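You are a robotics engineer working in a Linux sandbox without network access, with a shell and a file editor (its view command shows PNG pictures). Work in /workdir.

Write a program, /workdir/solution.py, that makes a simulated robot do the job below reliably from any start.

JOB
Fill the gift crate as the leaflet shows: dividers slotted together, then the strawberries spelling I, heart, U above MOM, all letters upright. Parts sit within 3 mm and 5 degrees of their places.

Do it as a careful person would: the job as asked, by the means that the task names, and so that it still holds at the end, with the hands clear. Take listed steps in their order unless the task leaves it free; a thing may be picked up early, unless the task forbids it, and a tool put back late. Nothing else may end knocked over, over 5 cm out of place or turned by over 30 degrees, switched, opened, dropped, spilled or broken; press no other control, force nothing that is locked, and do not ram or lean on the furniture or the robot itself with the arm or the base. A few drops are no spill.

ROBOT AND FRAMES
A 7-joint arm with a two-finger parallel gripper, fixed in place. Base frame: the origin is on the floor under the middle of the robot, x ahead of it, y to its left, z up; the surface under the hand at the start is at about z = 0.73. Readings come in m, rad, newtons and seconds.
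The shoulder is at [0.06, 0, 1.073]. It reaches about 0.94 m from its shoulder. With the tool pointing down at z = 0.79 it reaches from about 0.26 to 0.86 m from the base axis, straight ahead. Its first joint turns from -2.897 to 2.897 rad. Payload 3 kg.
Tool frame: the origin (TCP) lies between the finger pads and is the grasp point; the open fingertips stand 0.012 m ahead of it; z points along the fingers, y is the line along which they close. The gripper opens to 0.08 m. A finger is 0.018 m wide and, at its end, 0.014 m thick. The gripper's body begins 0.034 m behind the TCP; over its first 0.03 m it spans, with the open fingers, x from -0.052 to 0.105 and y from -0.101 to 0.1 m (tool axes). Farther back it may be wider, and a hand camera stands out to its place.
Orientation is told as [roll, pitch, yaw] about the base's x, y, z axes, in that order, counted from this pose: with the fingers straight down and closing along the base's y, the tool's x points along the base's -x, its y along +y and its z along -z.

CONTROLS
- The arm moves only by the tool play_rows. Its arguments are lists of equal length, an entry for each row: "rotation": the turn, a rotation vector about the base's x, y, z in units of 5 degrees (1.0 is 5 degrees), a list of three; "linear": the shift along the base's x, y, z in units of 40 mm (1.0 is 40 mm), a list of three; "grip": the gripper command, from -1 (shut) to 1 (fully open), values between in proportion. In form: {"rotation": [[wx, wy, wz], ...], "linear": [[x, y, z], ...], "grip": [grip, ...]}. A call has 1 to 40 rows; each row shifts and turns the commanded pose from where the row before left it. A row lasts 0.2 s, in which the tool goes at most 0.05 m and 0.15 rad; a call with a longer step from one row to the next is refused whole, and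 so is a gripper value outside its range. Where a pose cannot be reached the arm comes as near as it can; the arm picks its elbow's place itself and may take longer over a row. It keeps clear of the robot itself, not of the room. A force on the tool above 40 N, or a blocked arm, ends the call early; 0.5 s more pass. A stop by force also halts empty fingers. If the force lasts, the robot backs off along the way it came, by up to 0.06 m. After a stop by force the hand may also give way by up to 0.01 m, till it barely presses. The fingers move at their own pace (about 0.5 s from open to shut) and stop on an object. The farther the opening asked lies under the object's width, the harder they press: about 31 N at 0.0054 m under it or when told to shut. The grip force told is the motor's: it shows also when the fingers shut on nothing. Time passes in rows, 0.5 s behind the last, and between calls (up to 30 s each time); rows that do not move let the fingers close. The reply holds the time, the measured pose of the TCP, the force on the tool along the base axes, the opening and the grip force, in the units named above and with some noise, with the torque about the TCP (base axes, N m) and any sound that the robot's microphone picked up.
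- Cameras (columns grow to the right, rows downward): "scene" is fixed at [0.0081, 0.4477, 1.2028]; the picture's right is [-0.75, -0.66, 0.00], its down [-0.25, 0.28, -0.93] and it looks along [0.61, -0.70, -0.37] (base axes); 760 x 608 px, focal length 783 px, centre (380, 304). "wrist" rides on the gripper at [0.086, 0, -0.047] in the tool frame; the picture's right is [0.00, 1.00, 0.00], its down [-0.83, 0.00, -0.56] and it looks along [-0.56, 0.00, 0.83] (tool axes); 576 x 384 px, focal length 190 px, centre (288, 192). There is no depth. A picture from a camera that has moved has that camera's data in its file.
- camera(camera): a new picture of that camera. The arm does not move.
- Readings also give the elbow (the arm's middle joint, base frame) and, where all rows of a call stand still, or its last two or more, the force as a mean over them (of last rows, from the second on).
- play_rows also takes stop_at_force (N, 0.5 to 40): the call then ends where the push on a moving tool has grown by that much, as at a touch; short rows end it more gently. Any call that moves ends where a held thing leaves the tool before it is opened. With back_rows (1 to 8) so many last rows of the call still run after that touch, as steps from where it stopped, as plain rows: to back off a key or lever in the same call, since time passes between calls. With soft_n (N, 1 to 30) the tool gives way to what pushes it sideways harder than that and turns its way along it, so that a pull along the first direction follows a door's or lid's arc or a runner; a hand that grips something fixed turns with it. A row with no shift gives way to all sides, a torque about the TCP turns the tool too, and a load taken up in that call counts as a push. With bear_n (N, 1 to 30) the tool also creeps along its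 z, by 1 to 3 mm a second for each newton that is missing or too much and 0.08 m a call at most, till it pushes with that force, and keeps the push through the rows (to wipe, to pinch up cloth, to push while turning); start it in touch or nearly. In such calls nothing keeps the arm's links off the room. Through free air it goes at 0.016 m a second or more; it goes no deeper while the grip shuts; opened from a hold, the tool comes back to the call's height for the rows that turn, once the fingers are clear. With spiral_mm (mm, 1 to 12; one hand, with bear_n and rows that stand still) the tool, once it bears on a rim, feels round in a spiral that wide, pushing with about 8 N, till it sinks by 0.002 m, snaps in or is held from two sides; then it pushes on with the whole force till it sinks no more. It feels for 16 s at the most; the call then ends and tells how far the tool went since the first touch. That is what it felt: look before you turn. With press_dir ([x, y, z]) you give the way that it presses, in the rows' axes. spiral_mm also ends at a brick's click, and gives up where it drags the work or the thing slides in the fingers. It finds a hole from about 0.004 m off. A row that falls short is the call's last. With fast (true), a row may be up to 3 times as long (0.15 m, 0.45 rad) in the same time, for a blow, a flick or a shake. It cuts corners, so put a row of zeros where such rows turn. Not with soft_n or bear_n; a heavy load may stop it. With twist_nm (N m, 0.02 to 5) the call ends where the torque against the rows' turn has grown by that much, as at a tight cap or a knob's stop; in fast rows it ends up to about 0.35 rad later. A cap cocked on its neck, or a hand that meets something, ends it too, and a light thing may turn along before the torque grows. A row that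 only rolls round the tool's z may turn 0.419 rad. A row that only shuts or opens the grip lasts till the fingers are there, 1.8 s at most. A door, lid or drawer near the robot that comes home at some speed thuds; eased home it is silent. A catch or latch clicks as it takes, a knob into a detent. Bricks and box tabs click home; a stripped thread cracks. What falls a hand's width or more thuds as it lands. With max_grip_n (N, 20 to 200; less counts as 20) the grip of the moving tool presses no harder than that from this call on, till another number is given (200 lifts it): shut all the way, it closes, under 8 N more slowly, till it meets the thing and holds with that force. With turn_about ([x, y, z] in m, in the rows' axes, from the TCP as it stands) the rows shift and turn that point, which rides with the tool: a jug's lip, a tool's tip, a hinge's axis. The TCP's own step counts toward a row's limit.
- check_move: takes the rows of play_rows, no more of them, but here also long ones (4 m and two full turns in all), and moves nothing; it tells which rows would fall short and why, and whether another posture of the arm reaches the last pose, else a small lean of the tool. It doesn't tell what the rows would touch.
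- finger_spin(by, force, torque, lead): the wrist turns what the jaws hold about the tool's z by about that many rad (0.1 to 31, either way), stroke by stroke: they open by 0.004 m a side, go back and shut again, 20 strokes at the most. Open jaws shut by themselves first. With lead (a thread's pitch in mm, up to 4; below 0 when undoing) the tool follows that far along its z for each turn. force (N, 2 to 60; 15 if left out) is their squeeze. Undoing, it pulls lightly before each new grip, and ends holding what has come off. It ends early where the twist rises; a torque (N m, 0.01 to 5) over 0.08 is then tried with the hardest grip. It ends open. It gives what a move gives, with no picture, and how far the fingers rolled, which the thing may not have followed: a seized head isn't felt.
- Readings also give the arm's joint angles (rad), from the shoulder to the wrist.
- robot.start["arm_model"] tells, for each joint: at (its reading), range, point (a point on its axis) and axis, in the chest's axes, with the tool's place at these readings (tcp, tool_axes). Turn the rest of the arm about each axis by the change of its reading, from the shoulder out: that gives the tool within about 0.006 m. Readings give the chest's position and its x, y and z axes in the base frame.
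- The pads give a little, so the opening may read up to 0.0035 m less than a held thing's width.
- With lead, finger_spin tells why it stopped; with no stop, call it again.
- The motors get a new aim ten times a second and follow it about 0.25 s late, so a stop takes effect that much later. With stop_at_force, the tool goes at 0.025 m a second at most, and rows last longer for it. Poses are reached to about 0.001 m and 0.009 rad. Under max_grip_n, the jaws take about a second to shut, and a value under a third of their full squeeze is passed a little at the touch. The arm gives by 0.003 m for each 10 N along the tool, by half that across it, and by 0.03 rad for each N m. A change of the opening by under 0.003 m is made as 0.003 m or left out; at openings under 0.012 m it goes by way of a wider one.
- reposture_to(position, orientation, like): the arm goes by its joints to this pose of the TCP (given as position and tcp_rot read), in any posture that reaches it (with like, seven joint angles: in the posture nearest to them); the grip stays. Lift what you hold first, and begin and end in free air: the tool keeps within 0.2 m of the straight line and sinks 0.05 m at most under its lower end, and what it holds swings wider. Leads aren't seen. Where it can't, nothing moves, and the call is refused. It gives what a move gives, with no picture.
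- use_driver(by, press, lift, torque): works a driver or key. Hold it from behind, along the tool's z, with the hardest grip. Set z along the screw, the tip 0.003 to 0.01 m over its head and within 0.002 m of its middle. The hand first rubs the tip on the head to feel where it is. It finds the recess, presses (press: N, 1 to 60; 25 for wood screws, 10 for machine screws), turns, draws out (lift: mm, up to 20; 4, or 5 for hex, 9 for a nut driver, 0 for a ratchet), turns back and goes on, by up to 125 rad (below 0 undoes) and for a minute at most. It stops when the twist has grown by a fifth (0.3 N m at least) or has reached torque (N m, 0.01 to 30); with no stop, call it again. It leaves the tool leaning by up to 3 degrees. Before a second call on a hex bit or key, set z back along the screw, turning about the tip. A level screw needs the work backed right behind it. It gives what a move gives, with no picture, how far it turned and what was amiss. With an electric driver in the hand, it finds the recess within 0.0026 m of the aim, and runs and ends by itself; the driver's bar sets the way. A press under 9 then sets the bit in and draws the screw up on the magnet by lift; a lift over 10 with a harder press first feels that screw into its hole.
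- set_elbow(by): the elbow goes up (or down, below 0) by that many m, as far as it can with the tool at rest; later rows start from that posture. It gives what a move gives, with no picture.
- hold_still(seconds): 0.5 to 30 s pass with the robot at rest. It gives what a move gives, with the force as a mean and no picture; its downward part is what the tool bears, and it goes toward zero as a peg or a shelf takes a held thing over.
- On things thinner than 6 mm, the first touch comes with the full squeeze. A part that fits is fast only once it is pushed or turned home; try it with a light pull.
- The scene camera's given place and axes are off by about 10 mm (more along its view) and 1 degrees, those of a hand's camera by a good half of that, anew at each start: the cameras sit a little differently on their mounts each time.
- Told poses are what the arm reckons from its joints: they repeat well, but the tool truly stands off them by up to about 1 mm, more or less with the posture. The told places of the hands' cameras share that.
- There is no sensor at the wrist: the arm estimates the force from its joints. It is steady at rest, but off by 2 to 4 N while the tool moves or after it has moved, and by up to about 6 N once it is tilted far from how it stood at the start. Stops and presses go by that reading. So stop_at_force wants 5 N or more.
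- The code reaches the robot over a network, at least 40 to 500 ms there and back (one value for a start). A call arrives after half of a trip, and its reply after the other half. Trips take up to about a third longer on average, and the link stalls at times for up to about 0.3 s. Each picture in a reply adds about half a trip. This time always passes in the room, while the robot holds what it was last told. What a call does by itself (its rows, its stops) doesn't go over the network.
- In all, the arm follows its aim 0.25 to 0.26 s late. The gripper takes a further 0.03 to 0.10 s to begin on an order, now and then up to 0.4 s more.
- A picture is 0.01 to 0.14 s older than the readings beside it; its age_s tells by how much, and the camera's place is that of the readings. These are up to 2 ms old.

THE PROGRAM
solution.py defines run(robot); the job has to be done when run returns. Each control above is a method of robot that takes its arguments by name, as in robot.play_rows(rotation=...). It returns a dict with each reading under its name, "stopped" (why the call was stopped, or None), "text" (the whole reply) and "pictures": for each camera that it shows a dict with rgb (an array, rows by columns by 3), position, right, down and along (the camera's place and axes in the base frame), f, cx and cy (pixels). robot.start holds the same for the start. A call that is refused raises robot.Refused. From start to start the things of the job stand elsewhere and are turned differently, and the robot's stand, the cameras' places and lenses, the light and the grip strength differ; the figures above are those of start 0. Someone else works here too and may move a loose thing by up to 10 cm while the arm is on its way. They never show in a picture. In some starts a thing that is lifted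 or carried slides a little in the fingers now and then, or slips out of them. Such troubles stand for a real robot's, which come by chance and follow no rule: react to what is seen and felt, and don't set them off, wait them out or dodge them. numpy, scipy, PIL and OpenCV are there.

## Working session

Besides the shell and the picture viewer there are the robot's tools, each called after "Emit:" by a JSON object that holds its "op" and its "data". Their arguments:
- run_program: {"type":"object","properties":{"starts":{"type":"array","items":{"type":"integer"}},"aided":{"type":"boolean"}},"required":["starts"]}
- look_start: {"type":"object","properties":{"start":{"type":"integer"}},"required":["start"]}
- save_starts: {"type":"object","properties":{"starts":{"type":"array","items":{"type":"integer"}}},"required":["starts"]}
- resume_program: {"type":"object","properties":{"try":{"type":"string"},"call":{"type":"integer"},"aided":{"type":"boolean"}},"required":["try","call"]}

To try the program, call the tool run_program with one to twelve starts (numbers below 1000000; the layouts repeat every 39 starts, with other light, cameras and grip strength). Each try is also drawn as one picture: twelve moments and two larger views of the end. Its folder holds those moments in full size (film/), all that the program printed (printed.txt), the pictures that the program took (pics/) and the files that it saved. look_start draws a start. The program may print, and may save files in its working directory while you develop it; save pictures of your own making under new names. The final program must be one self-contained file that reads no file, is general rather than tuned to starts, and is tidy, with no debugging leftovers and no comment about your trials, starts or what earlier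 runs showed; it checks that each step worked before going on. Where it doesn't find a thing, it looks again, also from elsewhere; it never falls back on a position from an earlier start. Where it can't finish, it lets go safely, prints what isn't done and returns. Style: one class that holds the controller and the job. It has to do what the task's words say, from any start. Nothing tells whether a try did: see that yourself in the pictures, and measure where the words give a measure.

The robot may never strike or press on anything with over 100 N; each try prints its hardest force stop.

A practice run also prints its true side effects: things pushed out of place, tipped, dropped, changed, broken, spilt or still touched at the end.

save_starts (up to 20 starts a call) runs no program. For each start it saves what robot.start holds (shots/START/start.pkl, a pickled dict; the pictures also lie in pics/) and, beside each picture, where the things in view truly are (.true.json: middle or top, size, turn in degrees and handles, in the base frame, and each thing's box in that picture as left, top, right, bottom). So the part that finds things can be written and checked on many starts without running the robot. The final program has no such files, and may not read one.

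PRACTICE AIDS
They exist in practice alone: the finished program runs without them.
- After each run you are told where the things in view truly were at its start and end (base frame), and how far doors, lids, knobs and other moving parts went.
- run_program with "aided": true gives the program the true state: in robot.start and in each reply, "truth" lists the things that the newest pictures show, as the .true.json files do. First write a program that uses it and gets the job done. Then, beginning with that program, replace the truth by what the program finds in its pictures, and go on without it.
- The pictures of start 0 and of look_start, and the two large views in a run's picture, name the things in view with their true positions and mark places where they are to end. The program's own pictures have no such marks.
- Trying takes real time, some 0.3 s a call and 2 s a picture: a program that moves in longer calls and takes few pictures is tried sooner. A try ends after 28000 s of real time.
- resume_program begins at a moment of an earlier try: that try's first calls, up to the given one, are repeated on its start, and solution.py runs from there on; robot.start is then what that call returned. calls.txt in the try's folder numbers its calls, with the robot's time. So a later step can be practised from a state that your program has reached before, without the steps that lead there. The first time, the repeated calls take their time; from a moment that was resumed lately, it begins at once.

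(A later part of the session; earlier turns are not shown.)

Emit:
{"op": "run_program", "data": {"starts": [118,122,129,130,131,132,133,134,135,136,137,138], "aided": true}}

```text
start 118: the program ran to its end; ended at 475 s after 271 calls; force stops 0; side effects: none; picture: runs/031_start118/film.png
truly, at the start (base frame, m): gift crate middle [0.626, -0.089, 0.745], turned -158.0 degrees; long divider middle [0.663, 0.213, 0.75], turned -62.0 degrees; short divider middle [0.592, 0.175, 0.75], turned -62.0 degrees; short divider middle [0.627, 0.194, 0.75], turned -62.0 degrees; white letter strawberry middle [0.519, -0.255, 0.749], turned -64.0 degrees; red heart strawberry middle [0.514, -0.346, 0.749], turned -124.0 degrees; pink letter strawberry middle [0.683, -0.287, 0.752], turned -82.0 degrees; brown letter strawberry middle [0.69, -0.382, 0.753], turned -4.0 degrees; beige letter strawberry middle [0.614, -0.439, 0.753], turned 88.0 degrees; brown letter strawberry middle [0.605, -0.27, 0.753], turned -25.0 degrees
truly, at the end (base frame, m): gift crate middle [0.58, -0.059, 0.745], turned -159.0 degrees; long divider middle [0.58, -0.059, 0.748], turned -159.0 degrees; short divider middle [0.606, -0.049, 0.748], turned -69.0 degrees; short divider middle [0.554, -0.07, 0.748], turned -69.0 degrees; white letter strawberry middle [0.645, -0.072, 0.755], turned -159.0 degrees; red heart strawberry middle [0.592, -0.091, 0.755], turned -160.0 degrees; pink letter strawberry middle [0.54, -0.112, 0.754], turned -159.0 degrees; brown letter strawberry middle [0.515, -0.049, 0.755], turned -161.0 degrees; beige letter strawberry middle [0.568, -0.029, 0.755], turned -158.0 degrees; brown letter strawberry middle [0.621, -0.009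, 0.755], turned -159.0 degrees; divider rack middle [0.627, 0.194, 0.738], turned -61.0 degrees; crate leaflet middle [0.92, -0.042, 0.863], turned -91.0 degrees; baking tray middle [0.642, -0.357, 0.735], turned -90.0 degrees
long divider: the views of the crate don't agree
The crate is filled.
ERR -0,-0,0/0 -0,-0,0/0 1,-0,0/0 -0,0,0/0 0,-1,0/-1 0,0,0/0 -0,1,0/0 0,1,0/1 1,0,0/-2
calls 271 pics 85 cpu 43

start 122: the program ran to its end; ended at 528 s after 271 calls; force stops 0; side effects: none; picture: runs/031_start122/film.png
truly, at the start (base frame, m): gift crate middle [0.622, -0.009, 0.745], turned -2.0 degrees; long divider middle [0.67, 0.221, 0.75], turned -96.0 degrees; short divider middle [0.591, 0.23, 0.75], turned -96.0 degrees; short divider middle [0.631, 0.225, 0.75], turned -96.0 degrees; white letter strawberry middle [0.598, -0.364, 0.753], turned -76.0 degrees; red heart strawberry middle [0.485, -0.267, 0.749], turned -108.0 degrees; pink letter strawberry middle [0.697, -0.217, 0.752], turned -70.0 degrees; brown letter strawberry middle [0.678, -0.295, 0.753], turned -102.0 degrees; beige letter strawberry middle [0.678, -0.364, 0.753], turned -68.0 degrees; brown letter strawberry middle [0.598, -0.295, 0.753], turned -85.0 degrees; baking tray middle [0.636, -0.295, 0.735], turned -90.0 degrees
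truly, at the end (base frame, m): gift crate middle [0.626, -0.008, 0.745], turned -2.0 degrees; long divider middle [0.626, -0.007, 0.748], turned 178.0 degrees; short divider middle [0.654, -0.008, 0.748], turned -92.0 degrees; short divider middle [0.598, -0.007, 0.748], turned -92.0 degrees; white letter strawberry middle [0.571, 0.03, 0.755], turned -1.0 degrees; red heart strawberry middle [0.627, 0.027, 0.755], turned 0.0 degrees; pink letter strawberry middle [0.683, 0.026, 0.754], turned -2.0 degrees; brown letter strawberry middle [0.681, -0.043, 0.755], turned 0.0 degrees; beige letter strawberry middle [0.625, -0.04, 0.755], turned -1.0 degrees; brown letter strawberry middle [0.568, -0.039, 0.755], turned -2.0 degrees; crate leaflet middle [0.874, 0.013, 0.863], turned -92.0 degrees; divider rack middle [0.633, 0.225, 0.738], turned -96.0 degrees; baking tray middle [0.636, -0.295, 0.735], turned -90.0 degrees
The crate is filled.
ERR -0,1,0/0 0,0,0/0 1,0,0/0 -0,1,0/1 -0,0,0/2 -0,1,0/0 -1,-0,0/0 0,1,0/1 0,-0,0/2
calls 271 pics 81 cpu 34

start 129: the program ran to its end; ended at 604 s after 262 calls; force stops 0; side effects: none; picture: runs/031_start129/film.png
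truly, at the start (base frame, m): gift crate middle [0.558, -0.181, 0.745], turned -99.0 degrees; long divider middle [0.668, 0.048, 0.75], turned -98.0 degrees; short divider middle [0.589, 0.059, 0.75], turned -98.0 degrees; short divider middle [0.628, 0.054, 0.75], turned -98.0 degrees; white letter strawberry middle [0.606, -0.497, 0.753], turned -80.0 degrees; red heart strawberry middle [0.616, -0.358, 0.753], turned -114.0 degrees; pink letter strawberry middle [0.712, -0.365, 0.752], turned 7.0 degrees; brown letter strawberry middle [0.691, -0.433, 0.753], turned -106.0 degrees; beige letter strawberry middle [0.695, -0.525, 0.753], turned -143.0 degrees; brown letter strawberry middle [0.611, -0.427, 0.753], turned -89.0 degrees; divider rack middle [0.628, 0.054, 0.738], turned -98.0 degrees
truly, at the end (base frame, m): gift crate middle [0.556, -0.176, 0.745], turned -99.0 degrees; long divider middle [0.556, -0.177, 0.748], turned -99.0 degrees; short divider middle [0.56, -0.149, 0.748], turned 171.0 degrees; short divider middle [0.552, -0.204, 0.748], turned -9.0 degrees; white letter strawberry middle [0.6, -0.127, 0.755], turned -99.0 degrees; red heart strawberry middle [0.591, -0.181, 0.755], turned -102.0 degrees; pink letter strawberry middle [0.581, -0.237, 0.754], turned -99.0 degrees; brown letter strawberry middle [0.515, -0.226, 0.755], turned -99.0 degrees; beige letter strawberry middle [0.523, -0.171, 0.755], turned -98.0 degrees; brown letter strawberry middle [0.532, -0.116, 0.755], turned -99.0 degrees; divider rack middle [0.628, 0.054, 0.738], turned -98.0 degrees; baking tray middle [0.65, -0.43, 0.735], turned -94.0 degrees; crate leaflet middle [0.899, -0.206, 0.863], turned -86.0 degrees
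short divider: it slipped out of the fingers
berry heart: it is no longer where it was
berry heart: it slipped out of the fingers
The crate is filled.
ERR 1,0,0/0 -0,-1,0/0 0,-0,0/0 1,1,0/0 -1,0,0/-3 0,-1,0/0 0,-0,0/0 0,-0,0/1 -0,0,0/0
calls 262 pics 79 cpu 45

start 130: the program ran to its end; ended at 422 s after 235 calls; force stops 0; side effects: none; picture: runs/031_start130/film.png
truly, at the start (base frame, m): gift crate middle [0.57, 0.439, 0.745], turned -39.0 degrees; long divider middle [0.408, 0.668, 0.75], turned -25.0 degrees; short divider middle [0.375, 0.596, 0.75], turned -25.0 degrees; short divider middle [0.391, 0.632, 0.75], turned -25.0 degrees; white letter strawberry middle [0.779, 0.215, 0.753], turned -31.0 degrees; red heart strawberry middle [0.608, 0.258, 0.749], turned -6.0 degrees; pink letter strawberry middle [0.73, 0.383, 0.752], turned 153.0 degrees; brown letter strawberry middle [0.786, 0.321, 0.753], turned -57.0 degrees; beige letter strawberry middle [0.835, 0.272, 0.753], turned -23.0 degrees; brown letter strawberry middle [0.729, 0.264, 0.753], turned -40.0 degrees; divider rack middle [0.391, 0.632, 0.738], turned -25.0 degrees
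truly, at the end (base frame, m): gift crate middle [0.57, 0.444, 0.745], turned -40.0 degrees; long divider middle [0.57, 0.444, 0.748], turned -40.0 degrees; short divider middle [0.548, 0.462, 0.748], turned -130.0 degrees; short divider middle [0.592, 0.427, 0.748], turned -130.0 degrees; white letter strawberry middle [0.55, 0.507, 0.755], turned -40.0 degrees; red heart strawberry middle [0.594, 0.471, 0.755], turned -39.0 degrees; pink letter strawberry middle [0.636, 0.435, 0.754], turned -39.0 degrees; brown letter strawberry middle [0.593, 0.382, 0.755], turned -40.0 degrees; beige letter strawberry middle [0.549, 0.418, 0.755], turned -41.0 degrees; brown letter strawberry middle [0.506, 0.455, 0.755], turned -40.0 degrees; crate leaflet middle [0.685, 0.683, 0.863], turned -43.0 degrees; baking tray middle [0.756, 0.292, 0.735], turned -45.0 degrees; divider rack middle [0.392, 0.632, 0.738], turned -25.0 degrees
berry U: it met something over its cell
The crate is filled.
ERR -0,0,0/0 -0,0,0/0 1,0,0/0 0,0,0/0 1,1,0/1 0,1,0/1 -0,0,0/0 1,-0,0/-1 1,0,0/0
calls 235 pics 71 cpu 32

start 131: the program ran to its end; ended at 488 s after 239 calls; force stops 0; side effects: none; picture: runs/031_start131/film.png
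truly, at the start (base frame, m): gift crate middle [0.715, -0.168, 0.745], turned 4.0 degrees; long divider middle [0.761, 0.095, 0.75], turned -90.0 degrees; short divider middle [0.681, 0.095, 0.75], turned -90.0 degrees; short divider middle [0.721, 0.095, 0.75], turned -90.0 degrees; white letter strawberry middle [0.698, -0.464, 0.753], turned -76.0 degrees; red heart strawberry middle [0.696, -0.365, 0.753], turned 2.0 degrees; pink letter strawberry middle [0.778, -0.324, 0.752], turned -82.0 degrees; brown letter strawberry middle [0.778, -0.395, 0.753], turned -102.0 degrees; beige letter strawberry middle [0.778, -0.464, 0.753], turned -68.0 degrees; brown letter strawberry middle [0.617, -0.328, 0.749], turned -56.0 degrees
truly, at the end (base frame, m): gift crate middle [0.714, -0.168, 0.745], turned 5.0 degrees; long divider middle [0.714, -0.167, 0.748], turned -175.0 degrees; short divider middle [0.686, -0.17, 0.748], turned -85.0 degrees; short divider middle [0.742, -0.165, 0.748], turned -85.0 degrees; white letter strawberry middle [0.773, -0.198, 0.755], turned -175.0 degrees; red heart strawberry middle [0.717, -0.205, 0.755], turned -174.0 degrees; pink letter strawberry middle [0.662, -0.208, 0.754], turned -175.0 degrees; brown letter strawberry middle [0.656, -0.14, 0.755], turned -174.0 degrees; beige letter strawberry middle [0.711, -0.136, 0.755], turned -175.0 degrees; brown letter strawberry middle [0.768, -0.131, 0.755], turned -175.0 degrees; baking tray middle [0.736, -0.395, 0.735], turned -90.0 degrees; crate leaflet middle [0.994, -0.063, 0.863], turned -90.0 degrees; divider rack middle [0.721, 0.095, 0.738], turned -90.0 degrees
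The crate is filled.
ERR -0,-1,0/0 -1,0,0/0 -0,-0,0/0 -0,0,0/0 0,2,0/1 -1,0,0/0 -1,1,0/0 0,1,0/0 -1,0,0/1
calls 239 pics 71 cpu 29

start 132: the program ran to its end; ended at 398 s after 222 calls; force stops 0; side effects: none; picture: runs/031_start132/film.png
truly, at the start (base frame, m): gift crate middle [0.638, -0.136, 0.745], turned -30.0 degrees; long divider middle [0.661, 0.095, 0.75], turned -90.0 degrees; short divider middle [0.581, 0.095, 0.75], turned -90.0 degrees; short divider middle [0.621, 0.095, 0.75], turned -90.0 degrees; white letter strawberry middle [0.597, -0.465, 0.753], turned -76.0 degrees; red heart strawberry middle [0.513, -0.307, 0.749], turned -91.0 degrees; pink letter strawberry middle [0.678, -0.325, 0.752], turned -82.0 degrees; brown letter strawberry middle [0.677, -0.395, 0.753], turned -102.0 degrees; beige letter strawberry middle [0.677, -0.464, 0.753], turned -68.0 degrees; brown letter strawberry middle [0.598, -0.395, 0.753], turned -85.0 degrees; divider rack middle [0.621, 0.095, 0.738], turned -90.0 degrees
truly, at the end (base frame, m): gift crate middle [0.643, -0.134, 0.745], turned -31.0 degrees; long divider middle [0.643, -0.134, 0.748], turned 149.0 degrees; short divider middle [0.667, -0.148, 0.748], turned -121.0 degrees; short divider middle [0.619, -0.12, 0.748], turned -121.0 degrees; white letter strawberry middle [0.613, -0.076, 0.755], turned -30.0 degrees; red heart strawberry middle [0.662, -0.104, 0.755], turned -30.0 degrees; pink letter strawberry middle [0.709, -0.133, 0.754], turned -30.0 degrees; brown letter strawberry middle [0.578, -0.134, 0.755], turned -30.0 degrees; beige letter strawberry middle [0.627, -0.162, 0.755], turned -30.0 degrees; brown letter strawberry middle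 [0.675, -0.19, 0.755], turned -30.0 degrees; crate leaflet middle [0.902, -0.14, 0.863], turned -90.0 degrees; divider rack middle [0.621, 0.095, 0.738], turned -90.0 degrees; baking tray middle [0.636, -0.395, 0.735], turned -90.0 degrees
The crate is filled.
ERR -0,0,0/0 -0,-0,0/0 0,0,0/0 0,-1,0/1 1,1,0/1 0,-0,0/1 0,-0,0/1 1,1,0/1 0,1,0/1
calls 222 pics 67 cpu 26

start 133: the program ran to its end; ended at 402 s after 222 calls; force stops 0; side effects: none; picture: runs/031_start133/film.png
truly, at the start (base frame, m): gift crate middle [0.525, 0.4, 0.745], turned -167.0 degrees; long divider middle [0.395, 0.612, 0.75], turned -51.0 degrees; short divider middle [0.333, 0.563, 0.75], turned -51.0 degrees; short divider middle [0.364, 0.587, 0.75], turned -51.0 degrees; white letter strawberry middle [0.736, 0.147, 0.753], turned -49.0 degrees; red heart strawberry middle [0.656, 0.153, 0.75], turned -42.0 degrees; pink letter strawberry middle [0.709, 0.32, 0.752], turned -37.0 degrees; brown letter strawberry middle [0.759, 0.27, 0.753], turned -57.0 degrees; beige letter strawberry middle [0.807, 0.221, 0.753], turned -23.0 degrees; brown letter strawberry middle [0.603, 0.207, 0.749], turned 15.0 degrees; baking tray middle [0.729, 0.241, 0.735], turned -45.0 degrees
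truly, at the end (base frame, m): gift crate middle [0.463, 0.394, 0.745], turned -167.0 degrees; long divider middle [0.463, 0.393, 0.748], turned -167.0 degrees; short divider middle [0.436, 0.387, 0.748], turned -77.0 degrees; short divider middle [0.49, 0.399, 0.748], turned -77.0 degrees; white letter strawberry middle [0.4, 0.415, 0.755], turned 14.0 degrees; red heart strawberry middle [0.454, 0.428, 0.755], turned 15.0 degrees; pink letter strawberry middle [0.509, 0.441, 0.754], turned 14.0 degrees; brown letter strawberry middle [0.524, 0.375, 0.755], turned 14.0 degrees; beige letter strawberry middle [0.47, 0.362, 0.755], turned 14.0 degrees; brown letter strawberry middle [0.415, 0.349, 0.755], turned 14.0 degrees; divider rack middle [0.364, 0.587, 0.738], turned -52.0 degrees; crate leaflet middle [0.751, 0.583, 0.863], turned -51.0 degrees; baking tray middle [0.729, 0.241, 0.735], turned -45.0 degrees
long divider: the views of the crate don't agree
The crate is filled.
ERR -0,-1,0/0 -1,-0,0/0 -1,1,0/0 -1,-0,0/1 -1,0,0/2 -1,0,0/1 -1,-0,0/1 -0,0,0/1 -1,1,0/1
calls 222 pics 71 cpu 33

start 134: the program ran to its end; ended at 1245 s after 550 calls; force stops 0; side effects: none; picture: runs/031_start134/film.png
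truly, at the start (base frame, m): gift crate middle [0.62, -0.203, 0.745], turned -89.0 degrees; long divider middle [0.664, 0.042, 0.75], turned -81.0 degrees; short divider middle [0.585, 0.03, 0.75], turned -81.0 degrees; short divider middle [0.625, 0.036, 0.75], turned -81.0 degrees; white letter strawberry middle [0.517, -0.452, 0.749], turned 143.0 degrees; red heart strawberry middle [0.513, -0.341, 0.749], turned -103.0 degrees; pink letter strawberry middle [0.681, -0.362, 0.752], turned -80.0 degrees; brown letter strawberry middle [0.684, -0.432, 0.753], turned -100.0 degrees; beige letter strawberry middle [0.7, -0.517, 0.753], turned -47.0 degrees; brown letter strawberry middle [0.592, -0.376, 0.753], turned 98.0 degrees; divider rack middle [0.625, 0.036, 0.738], turned -81.0 degrees
truly, at the end (base frame, m): gift crate middle [0.627, -0.206, 0.745], turned -89.0 degrees; long divider middle [0.627, -0.206, 0.748], turned -89.0 degrees; short divider middle [0.626, -0.178, 0.748], turned -179.0 degrees; short divider middle [0.627, -0.234, 0.748], turned -179.0 degrees; white letter strawberry middle [0.662, -0.151, 0.755], turned -89.0 degrees; red heart strawberry middle [0.663, -0.205, 0.755], turned -87.0 degrees; pink letter strawberry middle [0.663, -0.262, 0.754], turned -88.0 degrees; brown letter strawberry middle [0.595, -0.263, 0.755], turned -89.0 degrees; beige letter strawberry middle [0.595, -0.206, 0.755], turned -89.0 degrees; brown letter strawberry middle [0.595, -0.15, 0.755], turned -90.0 degrees; crate leaflet middle [0.888, -0.229, 0.863], turned -101.0 degrees; baking tray middle [0.642, -0.433, 0.735], turned -88.0 degrees; divider rack middle [0.628, 0.036, 0.738], turned -81.0 degrees
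berry M: the fingers met something on their way down
The crate is filled.
ERR 0,0,0/0 -1,0,0/0 -0,0,0/0 2,1,0/0 -0,1,0/2 1,0,0/1 -1,2,0/-1 -1,1,0/0 0,0,0/0
calls 550 pics 158 cpu 60

start 135: the program ran to its end; ended at 446 s after 222 calls; force stops 0; side effects: none; picture: runs/031_start135/film.png
truly, at the start (base frame, m): gift crate middle [0.544, 0.403, 0.745], turned 64.0 degrees; long divider middle [0.368, 0.645, 0.75], turned -21.0 degrees; short divider middle [0.339, 0.57, 0.75], turned -21.0 degrees; short divider middle [0.353, 0.607, 0.75], turned -21.0 degrees; white letter strawberry middle [0.76, 0.172, 0.753], turned -30.0 degrees; red heart strawberry middle [0.633, 0.256, 0.753], turned 67.0 degrees; pink letter strawberry middle [0.716, 0.327, 0.752], turned -36.0 degrees; brown letter strawberry middle [0.767, 0.278, 0.753], turned -56.0 degrees; beige letter strawberry middle [0.816, 0.229, 0.753], turned -22.0 degrees; brown letter strawberry middle [0.71, 0.221, 0.753], turned -39.0 degrees
truly, at the end (base frame, m): gift crate middle [0.545, 0.404, 0.745], turned 64.0 degrees; long divider middle [0.545, 0.405, 0.748], turned -116.0 degrees; short divider middle [0.557, 0.43, 0.748], turned -26.0 degrees; short divider middle [0.532, 0.38, 0.748], turned -26.0 degrees; white letter strawberry middle [0.602, 0.439, 0.755], turned -116.0 degrees; red heart strawberry middle [0.577, 0.389, 0.755], turned -115.0 degrees; pink letter strawberry middle [0.551, 0.338, 0.754], turned -116.0 degrees; brown letter strawberry middle [0.492, 0.368, 0.755], turned -116.0 degrees; beige letter strawberry middle [0.516, 0.418, 0.755], turned -115.0 degrees; brown letter strawberry middle [0.541, 0.469, 0.755], turned -116.0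 degrees; crate leaflet middle [0.731, 0.643, 0.863], turned -44.0 degrees; baking tray middle [0.737, 0.248, 0.735], turned -44.0 degrees; divider rack middle [0.353, 0.607, 0.738], turned -21.0 degrees
The crate is filled.
ERR -1,-0,0/0 -1,1,0/0 -1,1,0/0 -0,1,0/0 -1,0,0/1 1,-1,0/0 -1,1,0/0 0,1,0/1 -0,1,0/0
calls 222 pics 67 cpu 28

start 136: the program ran to its end; ended at 763 s after 346 calls; force stops 0; side effects: none; picture: runs/031_start136/film.png
truly, at the start (base frame, m): gift crate middle [0.617, -0.142, 0.745], turned 69.0 degrees; long divider middle [0.667, 0.088, 0.75], turned -113.0 degrees; short divider middle [0.594, 0.119, 0.75], turned -113.0 degrees; short divider middle [0.63, 0.104, 0.75], turned -113.0 degrees; white letter strawberry middle [0.617, -0.464, 0.753], turned -102.0 degrees; red heart strawberry middle [0.599, -0.328, 0.753], turned -110.0 degrees; pink letter strawberry middle [0.697, -0.312, 0.752], turned -164.0 degrees; brown letter strawberry middle [0.693, -0.4, 0.753], turned 155.0 degrees; beige letter strawberry middle [0.692, -0.485, 0.753], turned 92.0 degrees; brown letter strawberry middle [0.517, -0.329, 0.749], turned 8.0 degrees; divider rack middle [0.63, 0.104, 0.738], turned -113.0 degrees; baking tray middle [0.638, -0.398, 0.735], turned -90.0 degrees
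truly, at the end (base frame, m): gift crate middle [0.622, -0.146, 0.745], turned 69.0 degrees; long divider middle [0.622, -0.146, 0.748], turned -111.0 degrees; short divider middle [0.611, -0.172, 0.748], turned 159.0 degrees; short divider middle [0.632, -0.12, 0.748], turned 159.0 degrees; white letter strawberry middle [0.674, -0.106, 0.755], turned -111.0 degrees; red heart strawberry middle [0.654, -0.159, 0.755], turned -112.0 degrees; pink letter strawberry middle [0.633, -0.211, 0.754], turned -111.0 degrees; brown letter strawberry middle [0.571, -0.186, 0.755], turned -111.0 degrees; beige letter strawberry middle [0.592, -0.134, 0.755], turned -111.0 degrees; brown letter strawberry middle [0.612, -0.082, 0.755], turned -111.0 degrees; crate leaflet middle [0.914, -0.15, 0.863], turned -95.0 degrees; divider rack middle [0.63, 0.104, 0.738], turned -113.0 degrees; baking tray middle [0.637, -0.398, 0.735], turned -89.0 degrees
berry I: it is no longer where it was
berry heart: it slipped out of the fingers
berry heart: it slipped out of the fingers
berry heart: the fingers met something on their way down
berry heart: it slipped out of the fingers
berry heart: a move was stopped: out of reach
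The crate is filled.
ERR 0,-0,0/0 0,-0,0/0 -1,-0,0/0 0,-1,0/0 1,-0,0/-1 1,-1,0/0 -0,1,0/0 -0,1,0/0 -0,-0,0/0
calls 346 pics 107 cpu 82

start 137: the program ran to its end; ended at 433 s after 238 calls; force stops 0; side effects: none; picture: runs/031_start137/film.png
truly, at the start (base frame, m): gift crate middle [0.585, -0.188, 0.745], turned -135.0 degrees; long divider middle [0.661, 0.045, 0.75], turned -90.0 degrees; short divider middle [0.581, 0.045, 0.75], turned -90.0 degrees; short divider middle [0.621, 0.045, 0.75], turned -90.0 degrees; white letter strawberry middle [0.526, -0.396, 0.749], turned -3.0 degrees; red heart strawberry middle [0.6, -0.386, 0.753], turned -115.0 degrees; pink letter strawberry middle [0.68, -0.393, 0.752], turned -87.0 degrees; brown letter strawberry middle [0.673, -0.463, 0.753], turned -107.0 degrees; beige letter strawberry middle [0.689, -0.531, 0.753], turned 99.0 degrees; brown letter strawberry middle [0.586, -0.462, 0.753], turned -1.0 degrees; divider rack middle [0.621, 0.045, 0.738], turned -90.0 degrees
truly, at the end (base frame, m): gift crate middle [0.585, -0.184, 0.745], turned -136.0 degrees; long divider middle [0.586, -0.184, 0.748], turned -136.0 degrees; short divider middle [0.606, -0.164, 0.748], turned 134.0 degrees; short divider middle [0.565, -0.204, 0.748], turned 134.0 degrees; white letter strawberry middle [0.65, -0.17, 0.755], turned -135.0 degrees; red heart strawberry middle [0.609, -0.209, 0.755], turned -135.0 degrees; pink letter strawberry middle [0.569, -0.248, 0.754], turned -135.0 degrees; brown letter strawberry middle [0.522, -0.198, 0.755], turned -135.0 degrees; beige letter strawberry middle [0.563, -0.16, 0.755], turned -135.0 degrees; brown letter strawberry middle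 [0.602, -0.121, 0.755], turned -135.0 degrees; divider rack middle [0.621, 0.045, 0.738], turned -90.0 degrees; crate leaflet middle [0.901, -0.163, 0.863], turned -93.0 degrees; baking tray middle [0.632, -0.459, 0.735], turned -96.0 degrees
The crate is filled.
ERR -1,1,0/0 0,1,0/0 0,-0,0/0 -0,0,0/1 0,-0,0/1 -0,-0,0/1 0,-1,0/1 -1,0,0/1 -1,-1,0/1
calls 238 pics 71 cpu 31

start 138: the program ran to its end; ended at 419 s after 238 calls; force stops 0; side effects: none; picture: runs/031_start138/film.png
truly, at the start (base frame, m): gift crate middle [0.741, 0.025, 0.745], turned -7.0 degrees; long divider middle [0.811, 0.256, 0.75], turned -80.0 degrees; short divider middle [0.733, 0.242, 0.75], turned -80.0 degrees; short divider middle [0.772, 0.249, 0.75], turned -80.0 degrees; white letter strawberry middle [0.754, -0.292, 0.753], turned -80.0 degrees; red heart strawberry middle [0.663, -0.184, 0.749], turned -10.0 degrees; pink letter strawberry middle [0.844, -0.159, 0.752], turned -86.0 degrees; brown letter strawberry middle [0.839, -0.229, 0.753], turned -106.0 degrees; beige letter strawberry middle [0.834, -0.298, 0.753], turned -72.0 degrees; brown letter strawberry middle [0.759, -0.222, 0.753], turned -89.0 degrees
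truly, at the end (base frame, m): gift crate middle [0.643, 0.033, 0.745], turned -7.0 degrees; long divider middle [0.643, 0.032, 0.748], turned 173.0 degrees; short divider middle [0.615, 0.036, 0.748], turned -97.0 degrees; short divider middle [0.671, 0.029, 0.748], turned -97.0 degrees; white letter strawberry middle [0.591, 0.075, 0.755], turned -6.0 degrees; red heart strawberry middle [0.647, 0.068, 0.755], turned -5.0 degrees; pink letter strawberry middle [0.703, 0.059, 0.754], turned -5.0 degrees; brown letter strawberry middle [0.694, -0.007, 0.755], turned -7.0 degrees; beige letter strawberry middle [0.639, 0.0, 0.755], turned -8.0 degrees; brown letter strawberry middle [0.583, 0.008, 0.755], turned -7.0 degrees; divider rack middle [0.771, 0.249, 0.738], turned -80.0 degrees; baking tray middle [0.797, -0.225, 0.735], turned -94.0 degrees; crate leaflet middle [1.051, 0.033, 0.863], turned -98.0 degrees
long divider: the views of the crate don't agree
The crate is filled.
ERR 0,-1,0/0 -0,0,0/0 -1,-0,0/0 -1,0,0/1 -0,0,0/2 0,-2,0/2 -1,1,0/0 0,-0,0/-1 -1,-0,0/0
calls 238 pics 75 cpu 32
```

```bash
cd /workdir && ls && wc -l src/* && cat build.sh && cat tr.sh && cat meas.py
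```

```text
__pycache__
base.py
bm0.pkl
bm0.py
bm1.pkl
bm1.py
brows.pkl
build.sh
cal0.py
cal5.pkl
cs.npy
cs.py
cs2.py
dbg.py
dev.py
e1.py
e2.py
e3.py
e4.py
e5.py
e6.py
ed.py
exp
exp.sh
held.py
lay.py
lf.py
lg.py
lint.py
lk.npy
lk.py
lk2.py
meas.py
mkres.py
mont.py
mounts.pkl
old
pics
res_017.pkl
res_018.pkl
runs
shots
show.py
solution.py
src
start0
t1.py
t10.py
t11.py
t12.py
t13.py
t14.py
t15.py
t16.py
t17.py
t18.py
t2.py
t20.py
t21.py
t22.py
t23.py
t24.py
t3.py
t4.py
t5.py
t6.py
t7.py
t8.py
t9.py
tr.sh
v
vis.py
  123 src/a_geo.py
  206 src/b_shapes.py
  408 src/c_vision.py
  230 src/c_wide.py
  247 src/d_plan.py
  728 src/e_job.py
 1942 total
#!/bin/bash
cd /workdir; cat src/[a-z]_*.py > solution.py; [ "$1" = final ] || cat dbg.py >> solution.py; [ "$1" = drop ] && echo "_DROP=($2,$3)" >> solution.py; python -m py_compile solution.py && wc -l solution.py
#!/bin/bash
# tr.sh RUN FROM COUNT : condensed trace
python - "$@" <<'P'
import sys,re
run=sys.argv[1]; a=int(sys.argv[2]); n=int(sys.argv[3]); out=[]; pic=0; call=0
for l in open(f'/workdir/runs/{run}/trace.txt'):
    l=l.strip(); m=re.match(r'#(\d+)',l)
    if m: call=m[1]
    if 'PIC' in l: pic=l.split()[-1]; continue
    if m and ('stopped' not in l and 'DEV' not in l and 'REACH' not in l or 'changed by' in l): continue
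    if re.match(r'(look_around|= \(?view|feel|settle|examine|find_in|aim_at|let_go|take|locate_crate|see_table|back_off|= <|= True$|see_leaflet|= Noneleaf)',l): continue
    if l.startswith('see_crate') and 'True' in l and len(sys.argv)<5: continue
    if l.startswith('= ') and 'TRUTH' not in l and '<' in l: continue
    if l.startswith('!!') and out and out[-1].split(': ')[-1]==l[:150].split(': ')[-1]: continue
    l=re.sub(r'^(plan_grip|see_part|is_seated|see_held|see_crate)\(.*?\) = ',r'\1 ',l); l=re.sub(r'(\d)\.\d(?=[ >])',r'\1',l).replace(' divider','').replace('berry ','').replace('RuntimeError','')
    if l.startswith('see_berries') or l.startswith('see_div'): l=re.sub(r' y-?\d+ t\d+>','>',l).replace('(view) = None','')
    out.append(f'{call}/{pic} '+l[:150])
print(len(out)); print('\n'.join(out[a:a+n]))
P
# lines: start, then x y yaw (mm, deg) for crate, long, short, short, I, heart, U, M, O, M
import sys,numpy as np
for l in sys.stdin:
    v=[float(x) for x in l.split()]
    if not v: continue
    s=int(v[0]); P=np.array(v[1:]).reshape(10,3); c=P[0]; wr=lambda a,p=360:(a+p/2)%p-p/2
    yaw=c[2]+(180 if abs(wr(P[4,2]-c[2]))>90 else 0); a=np.radians(yaw); R=np.array([[np.cos(a),-np.sin(a)],[np.sin(a),np.cos(a)]])
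    L=(P[1:,:2]-c[:2])@R
    want=np.array([[0,0],[28*np.sign(L[1,0]),0],[-28*np.sign(L[1,0]),0],[-56,35],[0,35],[56,35],[56*np.sign(L[6,0]),-33],[0,-33],[-56*np.sign(L[6,0]),-33]])
    d=np.linalg.norm(L-want,axis=1); t=np.abs(np.r_[wr(P[1,2]-yaw,180),wr(P[2:4,2]-yaw-90,180),wr(P[4:,2]-yaw)])
    print(s,'OK ' if d.max()<=3 and t.max()<=5 else 'BAD','max %.1f mm %.0f deg'%(d.max(),t.max()),' '.join('%.0f,%.0f'%tuple(x) for x in L-want))
```

```bash
cd /workdir && cat src/e_job.py | sed -n 1,420p
```

```text
# ---------------------------------------------------------------- controller and job

class GiftCrateJob:
    """Each place is filled in rounds of finding, taking, putting and measuring a part. A step that doesn't work
    raises RuntimeError, and the next round goes on from whatever the hand holds and the camera sees."""

    def __init__(self, robot):
        self.robot = robot
        self.held = self.stray = None
        self.read(robot.start)
        self.aim, self.opening = self.hand, OPEN
        self.told_camera = inv(self.hand) @ make_view(robot.start["pictures"]["wrist"]).told
        self.mount, self.calibrated = np.eye(4), False
        self.crate = self.rack = self.leaflet = None
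        self.loose, self.bare_spots = [], []
        self.start_afresh()
        self.filled, self.beyond_reach = set(), []
        self.troubled = self.cramped = False

    # ------------------------------------------------------------ moving

    def read(self, reply):
        self.hand = frame(Rotation.from_euler("xyz", reply["tcp_rot"]).as_matrix(), reply["position"])
        self.width = reply["grip_width"]

    def play(self, poses, **options):
        """Takes the hand through the poses, one to a row. Tells why it was stopped, if it was."""
        for first in range(0, len(poses), 40):
            chain = [self.aim] + poses[first:first + 40]
            steps = list(zip(chain, chain[1:]))
            reply = self.robot.play_rows(
                rotation=[(to_twist(b @ inv(a))[3:] / (5 * DEG)).tolist() for a, b in steps],
                linear=[((b - a)[:3, 3] / 0.04).tolist() for a, b in steps],
                grip=[self.opening / 0.04 - 1] * len(steps), **options)
            self.read(reply)
            stopped = reply["stopped"] or ("out of reach" if "out of reach" in reply["text"] else None)
            self.aim = self.hand if stopped else chain[-1] @ from_twist(0.4 * to_twist(inv(chain[-1]) @ self.hand))
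            self.check_held(stopped)
            if stopped:
                return stopped
        return None

    def holds(self, shape):
        """Whether the closing fingers stand at a width that such a part can have."""
        least, most = (0, 27 * MM) if is_divider(shape) else (21 * MM, 62 * MM)
        return max(least, self.opening + 1.2 * MM) < self.width < most

    def check_held(self, stopped):
        if self.held and ("left the tool" in (stopped or "") or not self.holds(self.held.shape)):
            self.stray, self.held = thing(self.held.shape, self.hand @ self.held.pose, sure=False), None
            self.set_grip(self.width + 10 * MM)
            raise RuntimeError("it slipped out of the fingers")

    def path(self, goals, step, swing=0.14):
        poses = [self.aim]
        for goal in goals:
            poses += between(poses[-1], goal, step, swing)
        return poses[1:]

    def move(self, *goals, step=30 * MM):
        poses = self.path(goals, step)
        stopped = self.play(poses + poses[-1:])
        if stopped == "out of reach":
            self.beyond_reach.append(goals[-1])
            self.cramped = True
        if stopped:
            raise RuntimeError(f"a move was stopped: {stopped}")

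    def can_reach(self, hand):
        return reachable(hand) and not any(swing_between(hand, other) < 25 * DEG and apart(hand, other)
                                           < 0.015 + 0.2 * tilt_of(other) for other in self.beyond_reach)

    def unfold(self):
        """Brings the arm back to its usual posture, with the hand upright and well over the table."""
        self.cramped = False
        self.play(self.path([raised(self.aim, max(0, TABLE_Z + 0.15 - self.lowest(self.aim)))], 20 * MM))
        x, y, _ = within_reach(pulled_in(self.hand, 0.03), nearest=0.42)[:3, 3]
        heading = azimuth((x, y))
        self.read(self.robot.reposture_to(position=[x, y, TABLE_Z + 0.25], orientation=[0, 0, heading],
                                          like=[heading, 0, 0, 2.1, 0, 1, 0]))
        self.aim = self.hand

    def feel(self, *goals, force=8):
        """Goes slowly through the goals until something is touched. Tells how far is left to go."""
        self.play(self.path(goals, 4 * MM, 0.02), stop_at_force=force)
        return (inv(goals[-1]) @ self.hand)[2, 3]

    def settle(self, goal, within):
        for _ in range(3):
            if apart(self.hand, goal) < within:
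                break
            self.aim = self.hand
            self.move(goal)

    def set_grip(self, opening, **options):
        self.opening = min(opening, OPEN)
        self.play([self.aim] * 2, **options)

    def lowest(self, hand):
        """The height of the lowest point of the hand and of what it holds."""
        points = corners_of(hand_boxes(self.opening)).reshape(-1, 3)
        if self.held:
            points = np.vstack([points, apply(self.held.pose, self.held.shape.solid)])
        return apply(hand, points)[:, 2].min()

    def travel(self, goal):
        """Up, across and down to the goal, drawing back from the leaflet where that is in the way."""
        if apart(self.aim, goal) < 15 * MM and swing_between(self.aim, goal) < 15 * DEG:
            return self.move(goal)
        depth = max(hand[2, 3] - self.lowest(hand) for hand in [self.aim] + self.path([goal], 1))
        z = depth + (LADEN_PASS_Z if self.held else EMPTY_PASS_Z)
        up, over = (raised(hand, max(0, z - hand[2, 3])) for hand in (self.aim, goal))
        leaflet = [self.leaflet] if self.leaflet else []
        for back in (0, 0.04, 0.08, 0.14):
            goals = [up] + [pulled_in(hand, back) for hand in (up, over) if back] + [over, goal]
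            if all(clearance(hand, OPEN, leaflet) > 5 * MM for hand in self.path(goals, 0.02)):
                break
        return self.move(*goals, step=(25 if self.held else 40) * MM)

    # ------------------------------------------------------------ what is known

    def target(self, index):
        return self.crate.pose @ PLACES[index].within

    def contents(self, but=None):
        return [thing(PLACES[index].shape, self.target(index)) for index in self.filled - {but}]

    def things(self, but=None):
        known = [self.crate, self.rack, self.leaflet] + self.contents() + self.loose
        return [other for other in known if other and other is not but]

    def missing(self):
        return [place.shape for index, place in enumerate(PLACES) if index not in self.filled]

    def found(self, shape):
        return [part for part in self.loose if part.shape is shape and part.sure]

    def note_loose(self, parts):
        """Newly seen parts replace those known at their places, and the oldest of their kind."""
        kept, missing = [], self.missing()
        for part in sorted(parts + self.loose, key=lambda each: not each.sure):
            room = sum(shape is part.shape for shape in missing) - sum(each.shape is part.shape for each in kept)
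            if room > 0 and all(norm(middle_of(part) - middle_of(each)) > (8 if is_divider(each.shape) else 22) * MM
                                for each in kept):
                kept.append(part)
        self.loose = kept

    def forget(self, part):
        self.loose = [other for other in self.loose if other is not part]

    def note_crate(self, found):
        """It takes less to confirm the crate where it was than to find it elsewhere. It is the same when turned
        half round; the message keeps the direction it had."""
        if not found or (self.calibrated and abs(found.pose[2, 3] - TABLE_Z) > 5 * MM):
            return False
        unmoved = (self.crate and apart(found.pose, self.crate.pose) < 1.5 * MM
                   and swing_between(found.pose, self.crate.pose) < 1 * DEG)
        if found.quality < (0.58 if unmoved else 0.7):
            return False
        heading = yaw_of(self.crate.pose) if self.filled else azimuth(found.pose[:3, 3]) - 80 * DEG
        if abs(wrap(yaw_of(found.pose) - heading)) > np.pi / 2:
            found.pose = found.pose @ level(0, 0, 0, np.pi)
        self.crate = found
        return True

    # ------------------------------------------------------------ looking

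    def look(self):
        view = make_view(self.robot.camera(camera="wrist")["pictures"]["wrist"], self.mount)
        view.hand = view.told @ inv(self.told_camera)
        view.screens = [(view.hand, finger_boxes(self.width, (1 if self.calibrated else 7) * MM))]
        return screened(view, [self.leaflet] if self.leaflet else [])

    def look_over(self, point, height, ahead=0.0, turned=0.0, pitch=0.0):
        hand = level(*point[:2], TABLE_Z + height, azimuth(point) + turned * DEG)
        hand = within_reach(hand @ frame(turn(y=pitch * DEG), (ahead, 0, 0)))
        while clearance(hand, OPEN, [self.leaflet] if self.leaflet else []) < 10 * MM:
            hand = pulled_in(hand, 0.02)
        if not self.held:
            self.opening = OPEN
        self.travel(hand)
        return self.look()

    def look_around(self, point, height):
        """Views of a point from three sides."""
        turns = (90, 5, -80) if wrist_turn(self.hand) > 5 * DEG else (-80, 5, 90)
        return [self.look_over(point, height, turned=turned) for turned in turns]

    def stations(self, first_side):
        """Points of the table around the crate, beginning on its left (1) or right (-1)."""
        middle = self.crate.pose[:3, 3]
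        ahead = outward(middle)
        left = np.cross((0, 0, 1), ahead)
        for out, aside in ((0, 0.24), (0, 0), (-0.17, 0.2), (-0.17, 0), (-0.05, 0.36), (0.1, 0.24),
                           (0, -0.24), (-0.17, -0.2)):
            yield middle + out * ahead + aside * first_side * left

    def see_crate(self, view):
        """Finds the crate in this view, where it last was or elsewhere."""
        if self.held:
            view = screened(view, [thing(self.held.shape, view.hand @ self.held.pose)])
        found = self.crate and find_crate_near(screened(view, self.contents() + self.loose), self.crate.pose,
                                               12 * MM, self.calibrated)
        if not found or found.quality < 0.8:
            found = best_of([found, find_crate(view, self.calibrated)])
        return self.note_crate(found)

    def locate_crate(self):
        """A view from high over the crate. Where that doesn't show it, the hand looks along the table."""
        for _ in range(3):
            if self.crate:
                above = self.crate.pose
                view = self.look_over(above[:3, 3], 0.22, -0.04)
                if self.see_crate(view):
                    if apart(above, self.crate.pose) < 0.12:
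                        return view
                    continue
            heading = azimuth(self.crate.pose[:3, 3] if self.crate else self.robot.start["position"])
            points = [SHOULDER + turn(z=heading + aside * DEG) @ [0.5, 0, 0] for aside in (0, 25, -25, 50, -50)]
            if not any(self.see_crate(self.look_over(point, 0.22)) for point in points):
                break
        raise RuntimeError("the crate was not found")

    def calibrate(self):
        """Finds how the camera sits on the hand from views of the crate from several sides."""
        views, matches, misfit = [], [], np.inf
        for height, ahead, turned, pitch in ((0.11, 0, 0, 0), (0.08, 0, -90, 0), (0.11, -0.04, -30, -20),
                                             (0.12, 0.02, 30, 20), (0.08, 0, 90, 0), (0.08, 0, 150, 0)):
            view = self.look_over(self.crate.pose[:3, 3], height, ahead, turned, pitch)
            found = find_crate_near(view, self.crate.pose, 25 * MM, calibrated=False)
            if found and found.quality > 0.65:
                views.append(view)
                matches += found.matches
                self.mount, self.crate.pose, misfit = solve_mount(views, matches, self.crate.pose)
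        self.calibrated = len(views) >= 5 and misfit < 1.2
        if not self.calibrated:
            self.mount, self.crate = np.eye(4), None
            raise RuntimeError("the views of the crate don't agree")

    def see_leaflet(self):
        view = self.locate_crate()
        middle = self.crate.pose[:3, 3]
        view.screens = view.screens[:1]
        pose = find_leaflet(view, middle + 0.2 * outward(middle))
        if pose is not None:
            self.leaflet = thing(LEAFLET, pose)

    def see_table(self):
        """Notes patches of bare table before the crate, where a berry can be set down and taken anew."""
        middle = self.crate.pose[:3, 3]
        view = self.look_over(middle - 0.16 * outward(middle), 0.2)
        bare, places = from_above(view, greenness(view).astype(np.float32), TABLE_Z, 10 * MM)
        room = cv2.distanceTransform((bare > 0.4).astype(np.uint8), cv2.DIST_L2, 5) * 10 * MM
        reach = norm(places[..., :2] - SHOULDER[:2], axis=2)
        fit_for_use = (room > 45 * MM) & (reach > 0.34) & (reach < 0.72)
        self.bare_spots = list(zip(places[fit_for_use], room[fit_for_use]))

    def see_berries(self, view):
        seen = find_berries(screened(view, [self.crate] + self.contents()), self.missing())
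        for part in seen:
            part.sure = part.quality > SURE
        placed = self.contents()
        self.note_loose([part for part in seen if all(apart(part.pose, each.pose) > 22 * MM for each in placed)])

    def see_dividers(self, view):
        view = screened(view, [self.crate])
        found = find_rack(view, self.crate.pose)
        if found and found.quality > 0.6:
            standing = find_dividers_in(view, found.pose)
            if standing or not self.rack or apart(found.pose, self.rack.pose) < 0.12:
                self.rack = found
            self.note_loose(standing)

    def see_part(self, view, part):
        """Finds a loose part again from the one view that the hand has above it. A pose that was measured from
        several sides is only confirmed."""
        view = screened(view, self.things(but=part))
        if part.view_count > 1:
            found = fit([view], part.shape, part.pose, (1, 1, 1, 2, 2, 2), (3, 2, 2))
            return part if found.quality > 0.4 and norm(middle_of(found) - middle_of(part)) < 5 * MM else None
        if is_divider(part.shape):
            starts = search(view, part.shape, [part.pose @ level(0, 0, 0, a * DEG) for a in (-2, 0, 2)], 6 * MM)
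            found = best_of(fit([view], part.shape, start, (3, 5, 0.5, 0.5, 0.3, 5), (3, 2, 2)) for start in starts)
        else:
            found = find_berry_near(view, part.shape, part.pose[:3, 3], 14 * MM)
        return found if found and found.quality > SURE else None

    def see_held(self, view):
        """Measures how the held part sits in the fingers; it is taken to have slid only where the picture shows so."""
        shape, fits, view = self.held.shape, [], screened(view, [self.crate] + self.contents())
        swings = (0, 4, -4) if is_divider(shape) else (0,)
        freedom = (0.4, 1, 1, 0.3, 0.4, 1) if is_divider(shape) else (1, 3, 2, 0.5, 0.5, 4)
        for slid, swung in product((0, 3, 6, 9), swings):
            pose = view.hand @ frame(turn(y=swung * DEG), (0, 0, -slid * MM)) @ self.held.pose
            found = fit([view], shape, pose, freedom, (3, 2, 2, 2))
            found.quality -= 0.01 * slid + 0.1 * bool(swung)
            fits.append(found)
        found = best_of(fits)
        self.held.pose = inv(view.hand) @ found.pose
        return found

    def find_in(self, views, guess, radius):
        """Finds the crate, if it is near, and then a part that may lie any way up."""
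        before = self.crate.pose
        if apart(guess.pose, before) < 0.16 and self.see_crate(views[1]):
            near = [screened(view, self.contents() + self.loose + [guess]) for view in views]
            self.note_crate(fit(near, CRATE, self.crate.pose, (3, 3, 0.5, 0.1, 0.1, 3), (2, 2)))
            if is_over(guess.pose, before):
                guess = thing(guess.shape, self.crate.pose @ inv(before) @ guess.pose)
        known = [other for other in self.things() if other.sure]
        found = find_anyhow(views, guess, known, radius)
        within = inv(self.crate.pose) @ found.pose
        if not is_divider(found.shape) and tilt_of(within) < 4 * DEG and abs(within[2, 3] - CRATE_FLOOR) < 2.5 * MM \
                and is_over(found.pose, self.crate.pose):
            standing = self.crate.pose @ level(*within[:2, 3], CRATE_FLOOR, yaw_of(within))
            found.pose = fit([screened(view, known) for view in views], found.shape, standing,
                             (3, 3, 0.01, 0.01, 0.01, 5), (2, 2)).pose
        return found

    def examine(self, guess):
        """Measures a part from close by. Notes it as a loose one if it is surely there."""
        found = self.find_in(self.look_around(middle_of(guess), 0.11), guess, 30 * MM)
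        if found.sure:
            self.note_loose([found])
        return found

    def search_for(self, shape, last_seen=None):
        """Looks for a part where it was last seen and then all over the table, however it may lie."""
        see = self.see_dividers if is_divider(shape) else self.see_berries
        wanted = sum(each is shape for each in self.missing())
        if last_seen is None:
            see(self.locate_crate())
            kin = [part.pose[:3, 3] for part in self.loose if is_divider(part.shape) == is_divider(shape)]
            if kin:
                see(self.look_over(np.mean(kin, axis=0), 0.11 if is_divider(shape) else 0.17, 0.02))
            wanted = 1
            for part in [each for each in self.loose if each.shape is shape and not self.found(shape)]:
                self.forget(part)
                self.examine(part)
        for point in [last_seen] * (last_seen is not None) + list(self.stations(1 if is_divider(shape) else -1)):
            if len(self.found(shape)) >= wanted:
                break
            views = self.look_around(point, 0.17)
            see(views[1])
            if len(self.found(shape)) < wanted:
                likeliest = self.find_in(views, thing(shape, level(*point[:2], TABLE_Z)), 0.13)
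                if likeliest.quality > 0.15:
                    self.examine(likeliest)

    # ------------------------------------------------------------ taking

    def goals(self, shape, target, in_hand):
        """The hand's poses that bring a held part to the target; a divider may go in either way round."""
        flips = (0, np.pi) if is_divider(shape) else (0,)
        hands = [target @ level(0, 0, 0, flip) @ inv(in_hand) for flip in flips]
        return sorted(filter(self.can_reach, hands), key=wrist_strain)

    def start_afresh(self):
        """Forgets the grips and drags that didn't help. The limit tells how poor a grip is still worth trying."""
        self.failed_grips, self.drags, self.grip_limit = [], [], GRIP_LIMIT

    def plan_grip(self, part, target):
        """The best way to take a part: firm, clear of other things, and leading straight to the target."""
        others, best = self.things(but=part), SimpleNamespace(cost=np.inf)
        for way in sorted(grips(part), key=lambda each: each.cost):
            if way.cost >= best.cost:
                break
            lift = -min(headroom(way.hand, way.opening, others), 0)
            way.hand = raised(way.hand, lift)
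            if lift > way.spare or not (self.can_reach(way.hand) and self.can_reach(backed(way.hand))):
                continue
            gap = clearance(way.hand, way.opening, others, HOVER) / MM
            way.cost += 3 * np.clip(4 - gap, 0, 3) + 25 * max(0, 1 - gap) + 50 * max(0, -0.5 - gap)
            if way.kind == "across" and not self.goals(part.shape, target, inv(way.hand) @ part.pose):
                way.cost += 25
            way.cost += 30 * sum(norm((way.hand - hand)[:3, 3]) < 9 * MM and swing_between(way.hand, hand) < 25 * DEG
                                 for hand in self.failed_grips)
            if way.cost < best.cost:
                best = way
        return best

    def hover(self, part, target):
        way = self.plan_grip(part, target)
        if way.cost == np.inf:
            raise RuntimeError("the fingers can't get at it")
        self.opening = way.opening
        self.travel(backed(way.hand))
        return way

    def approach(self, part, target):
        """Brings the open hand over a part and makes sure that it is still there. Returns the planned grip."""
        for _ in range(3):
            self.hover(part, target)
            found = self.see_part(self.look(), part)
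            if not found:
                raise RuntimeError("it is no longer where it was")
            before, part.pose = part.pose, found.pose
            if apart(before, part.pose) < 8 * MM and swing_between(before, part.pose) < 12 * DEG:
                break
        return self.hover(part, target)

    def drag(self, part):
        """Draws a part that leaves the fingers no room towards free table, with the shut fingers on top of it."""
        others, middle = self.things(but=part), middle_of(part)
        shift = way_out(self.look_over(middle, 0.17), part, others, self.drags)
        outline = apply(part.pose, part.shape.solid)
        top = outline[norm(outline[:, :2] - middle[:2], axis=1) < 20 * MM, 2].max()
        hand = roomiest([level(*(middle + share * shift + aside)[:2], top + FINGERTIP, yaw * DEG)
                         for share in (0, 0.2) for aside in oval((4 * MM, 4 * MM), 0, 4) for yaw in range(0, 360, 10)],
                        0, others)
        self.forget(part)
        self.drags.append(shift)
        self.stray, self.opening, self.grip_limit = part, 0.0, GRIP_LIMIT + 90
        self.travel(raised(hand, 20 * MM))
        self.feel(raised(hand, -10 * MM), force=6)
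        self.stray = thing(part.shape, frame(None, shift) @ part.pose)
        self.play(self.path([frame(None, shift) @ self.aim], 3 * MM), bear_n=6)
        self.aim = self.hand
```

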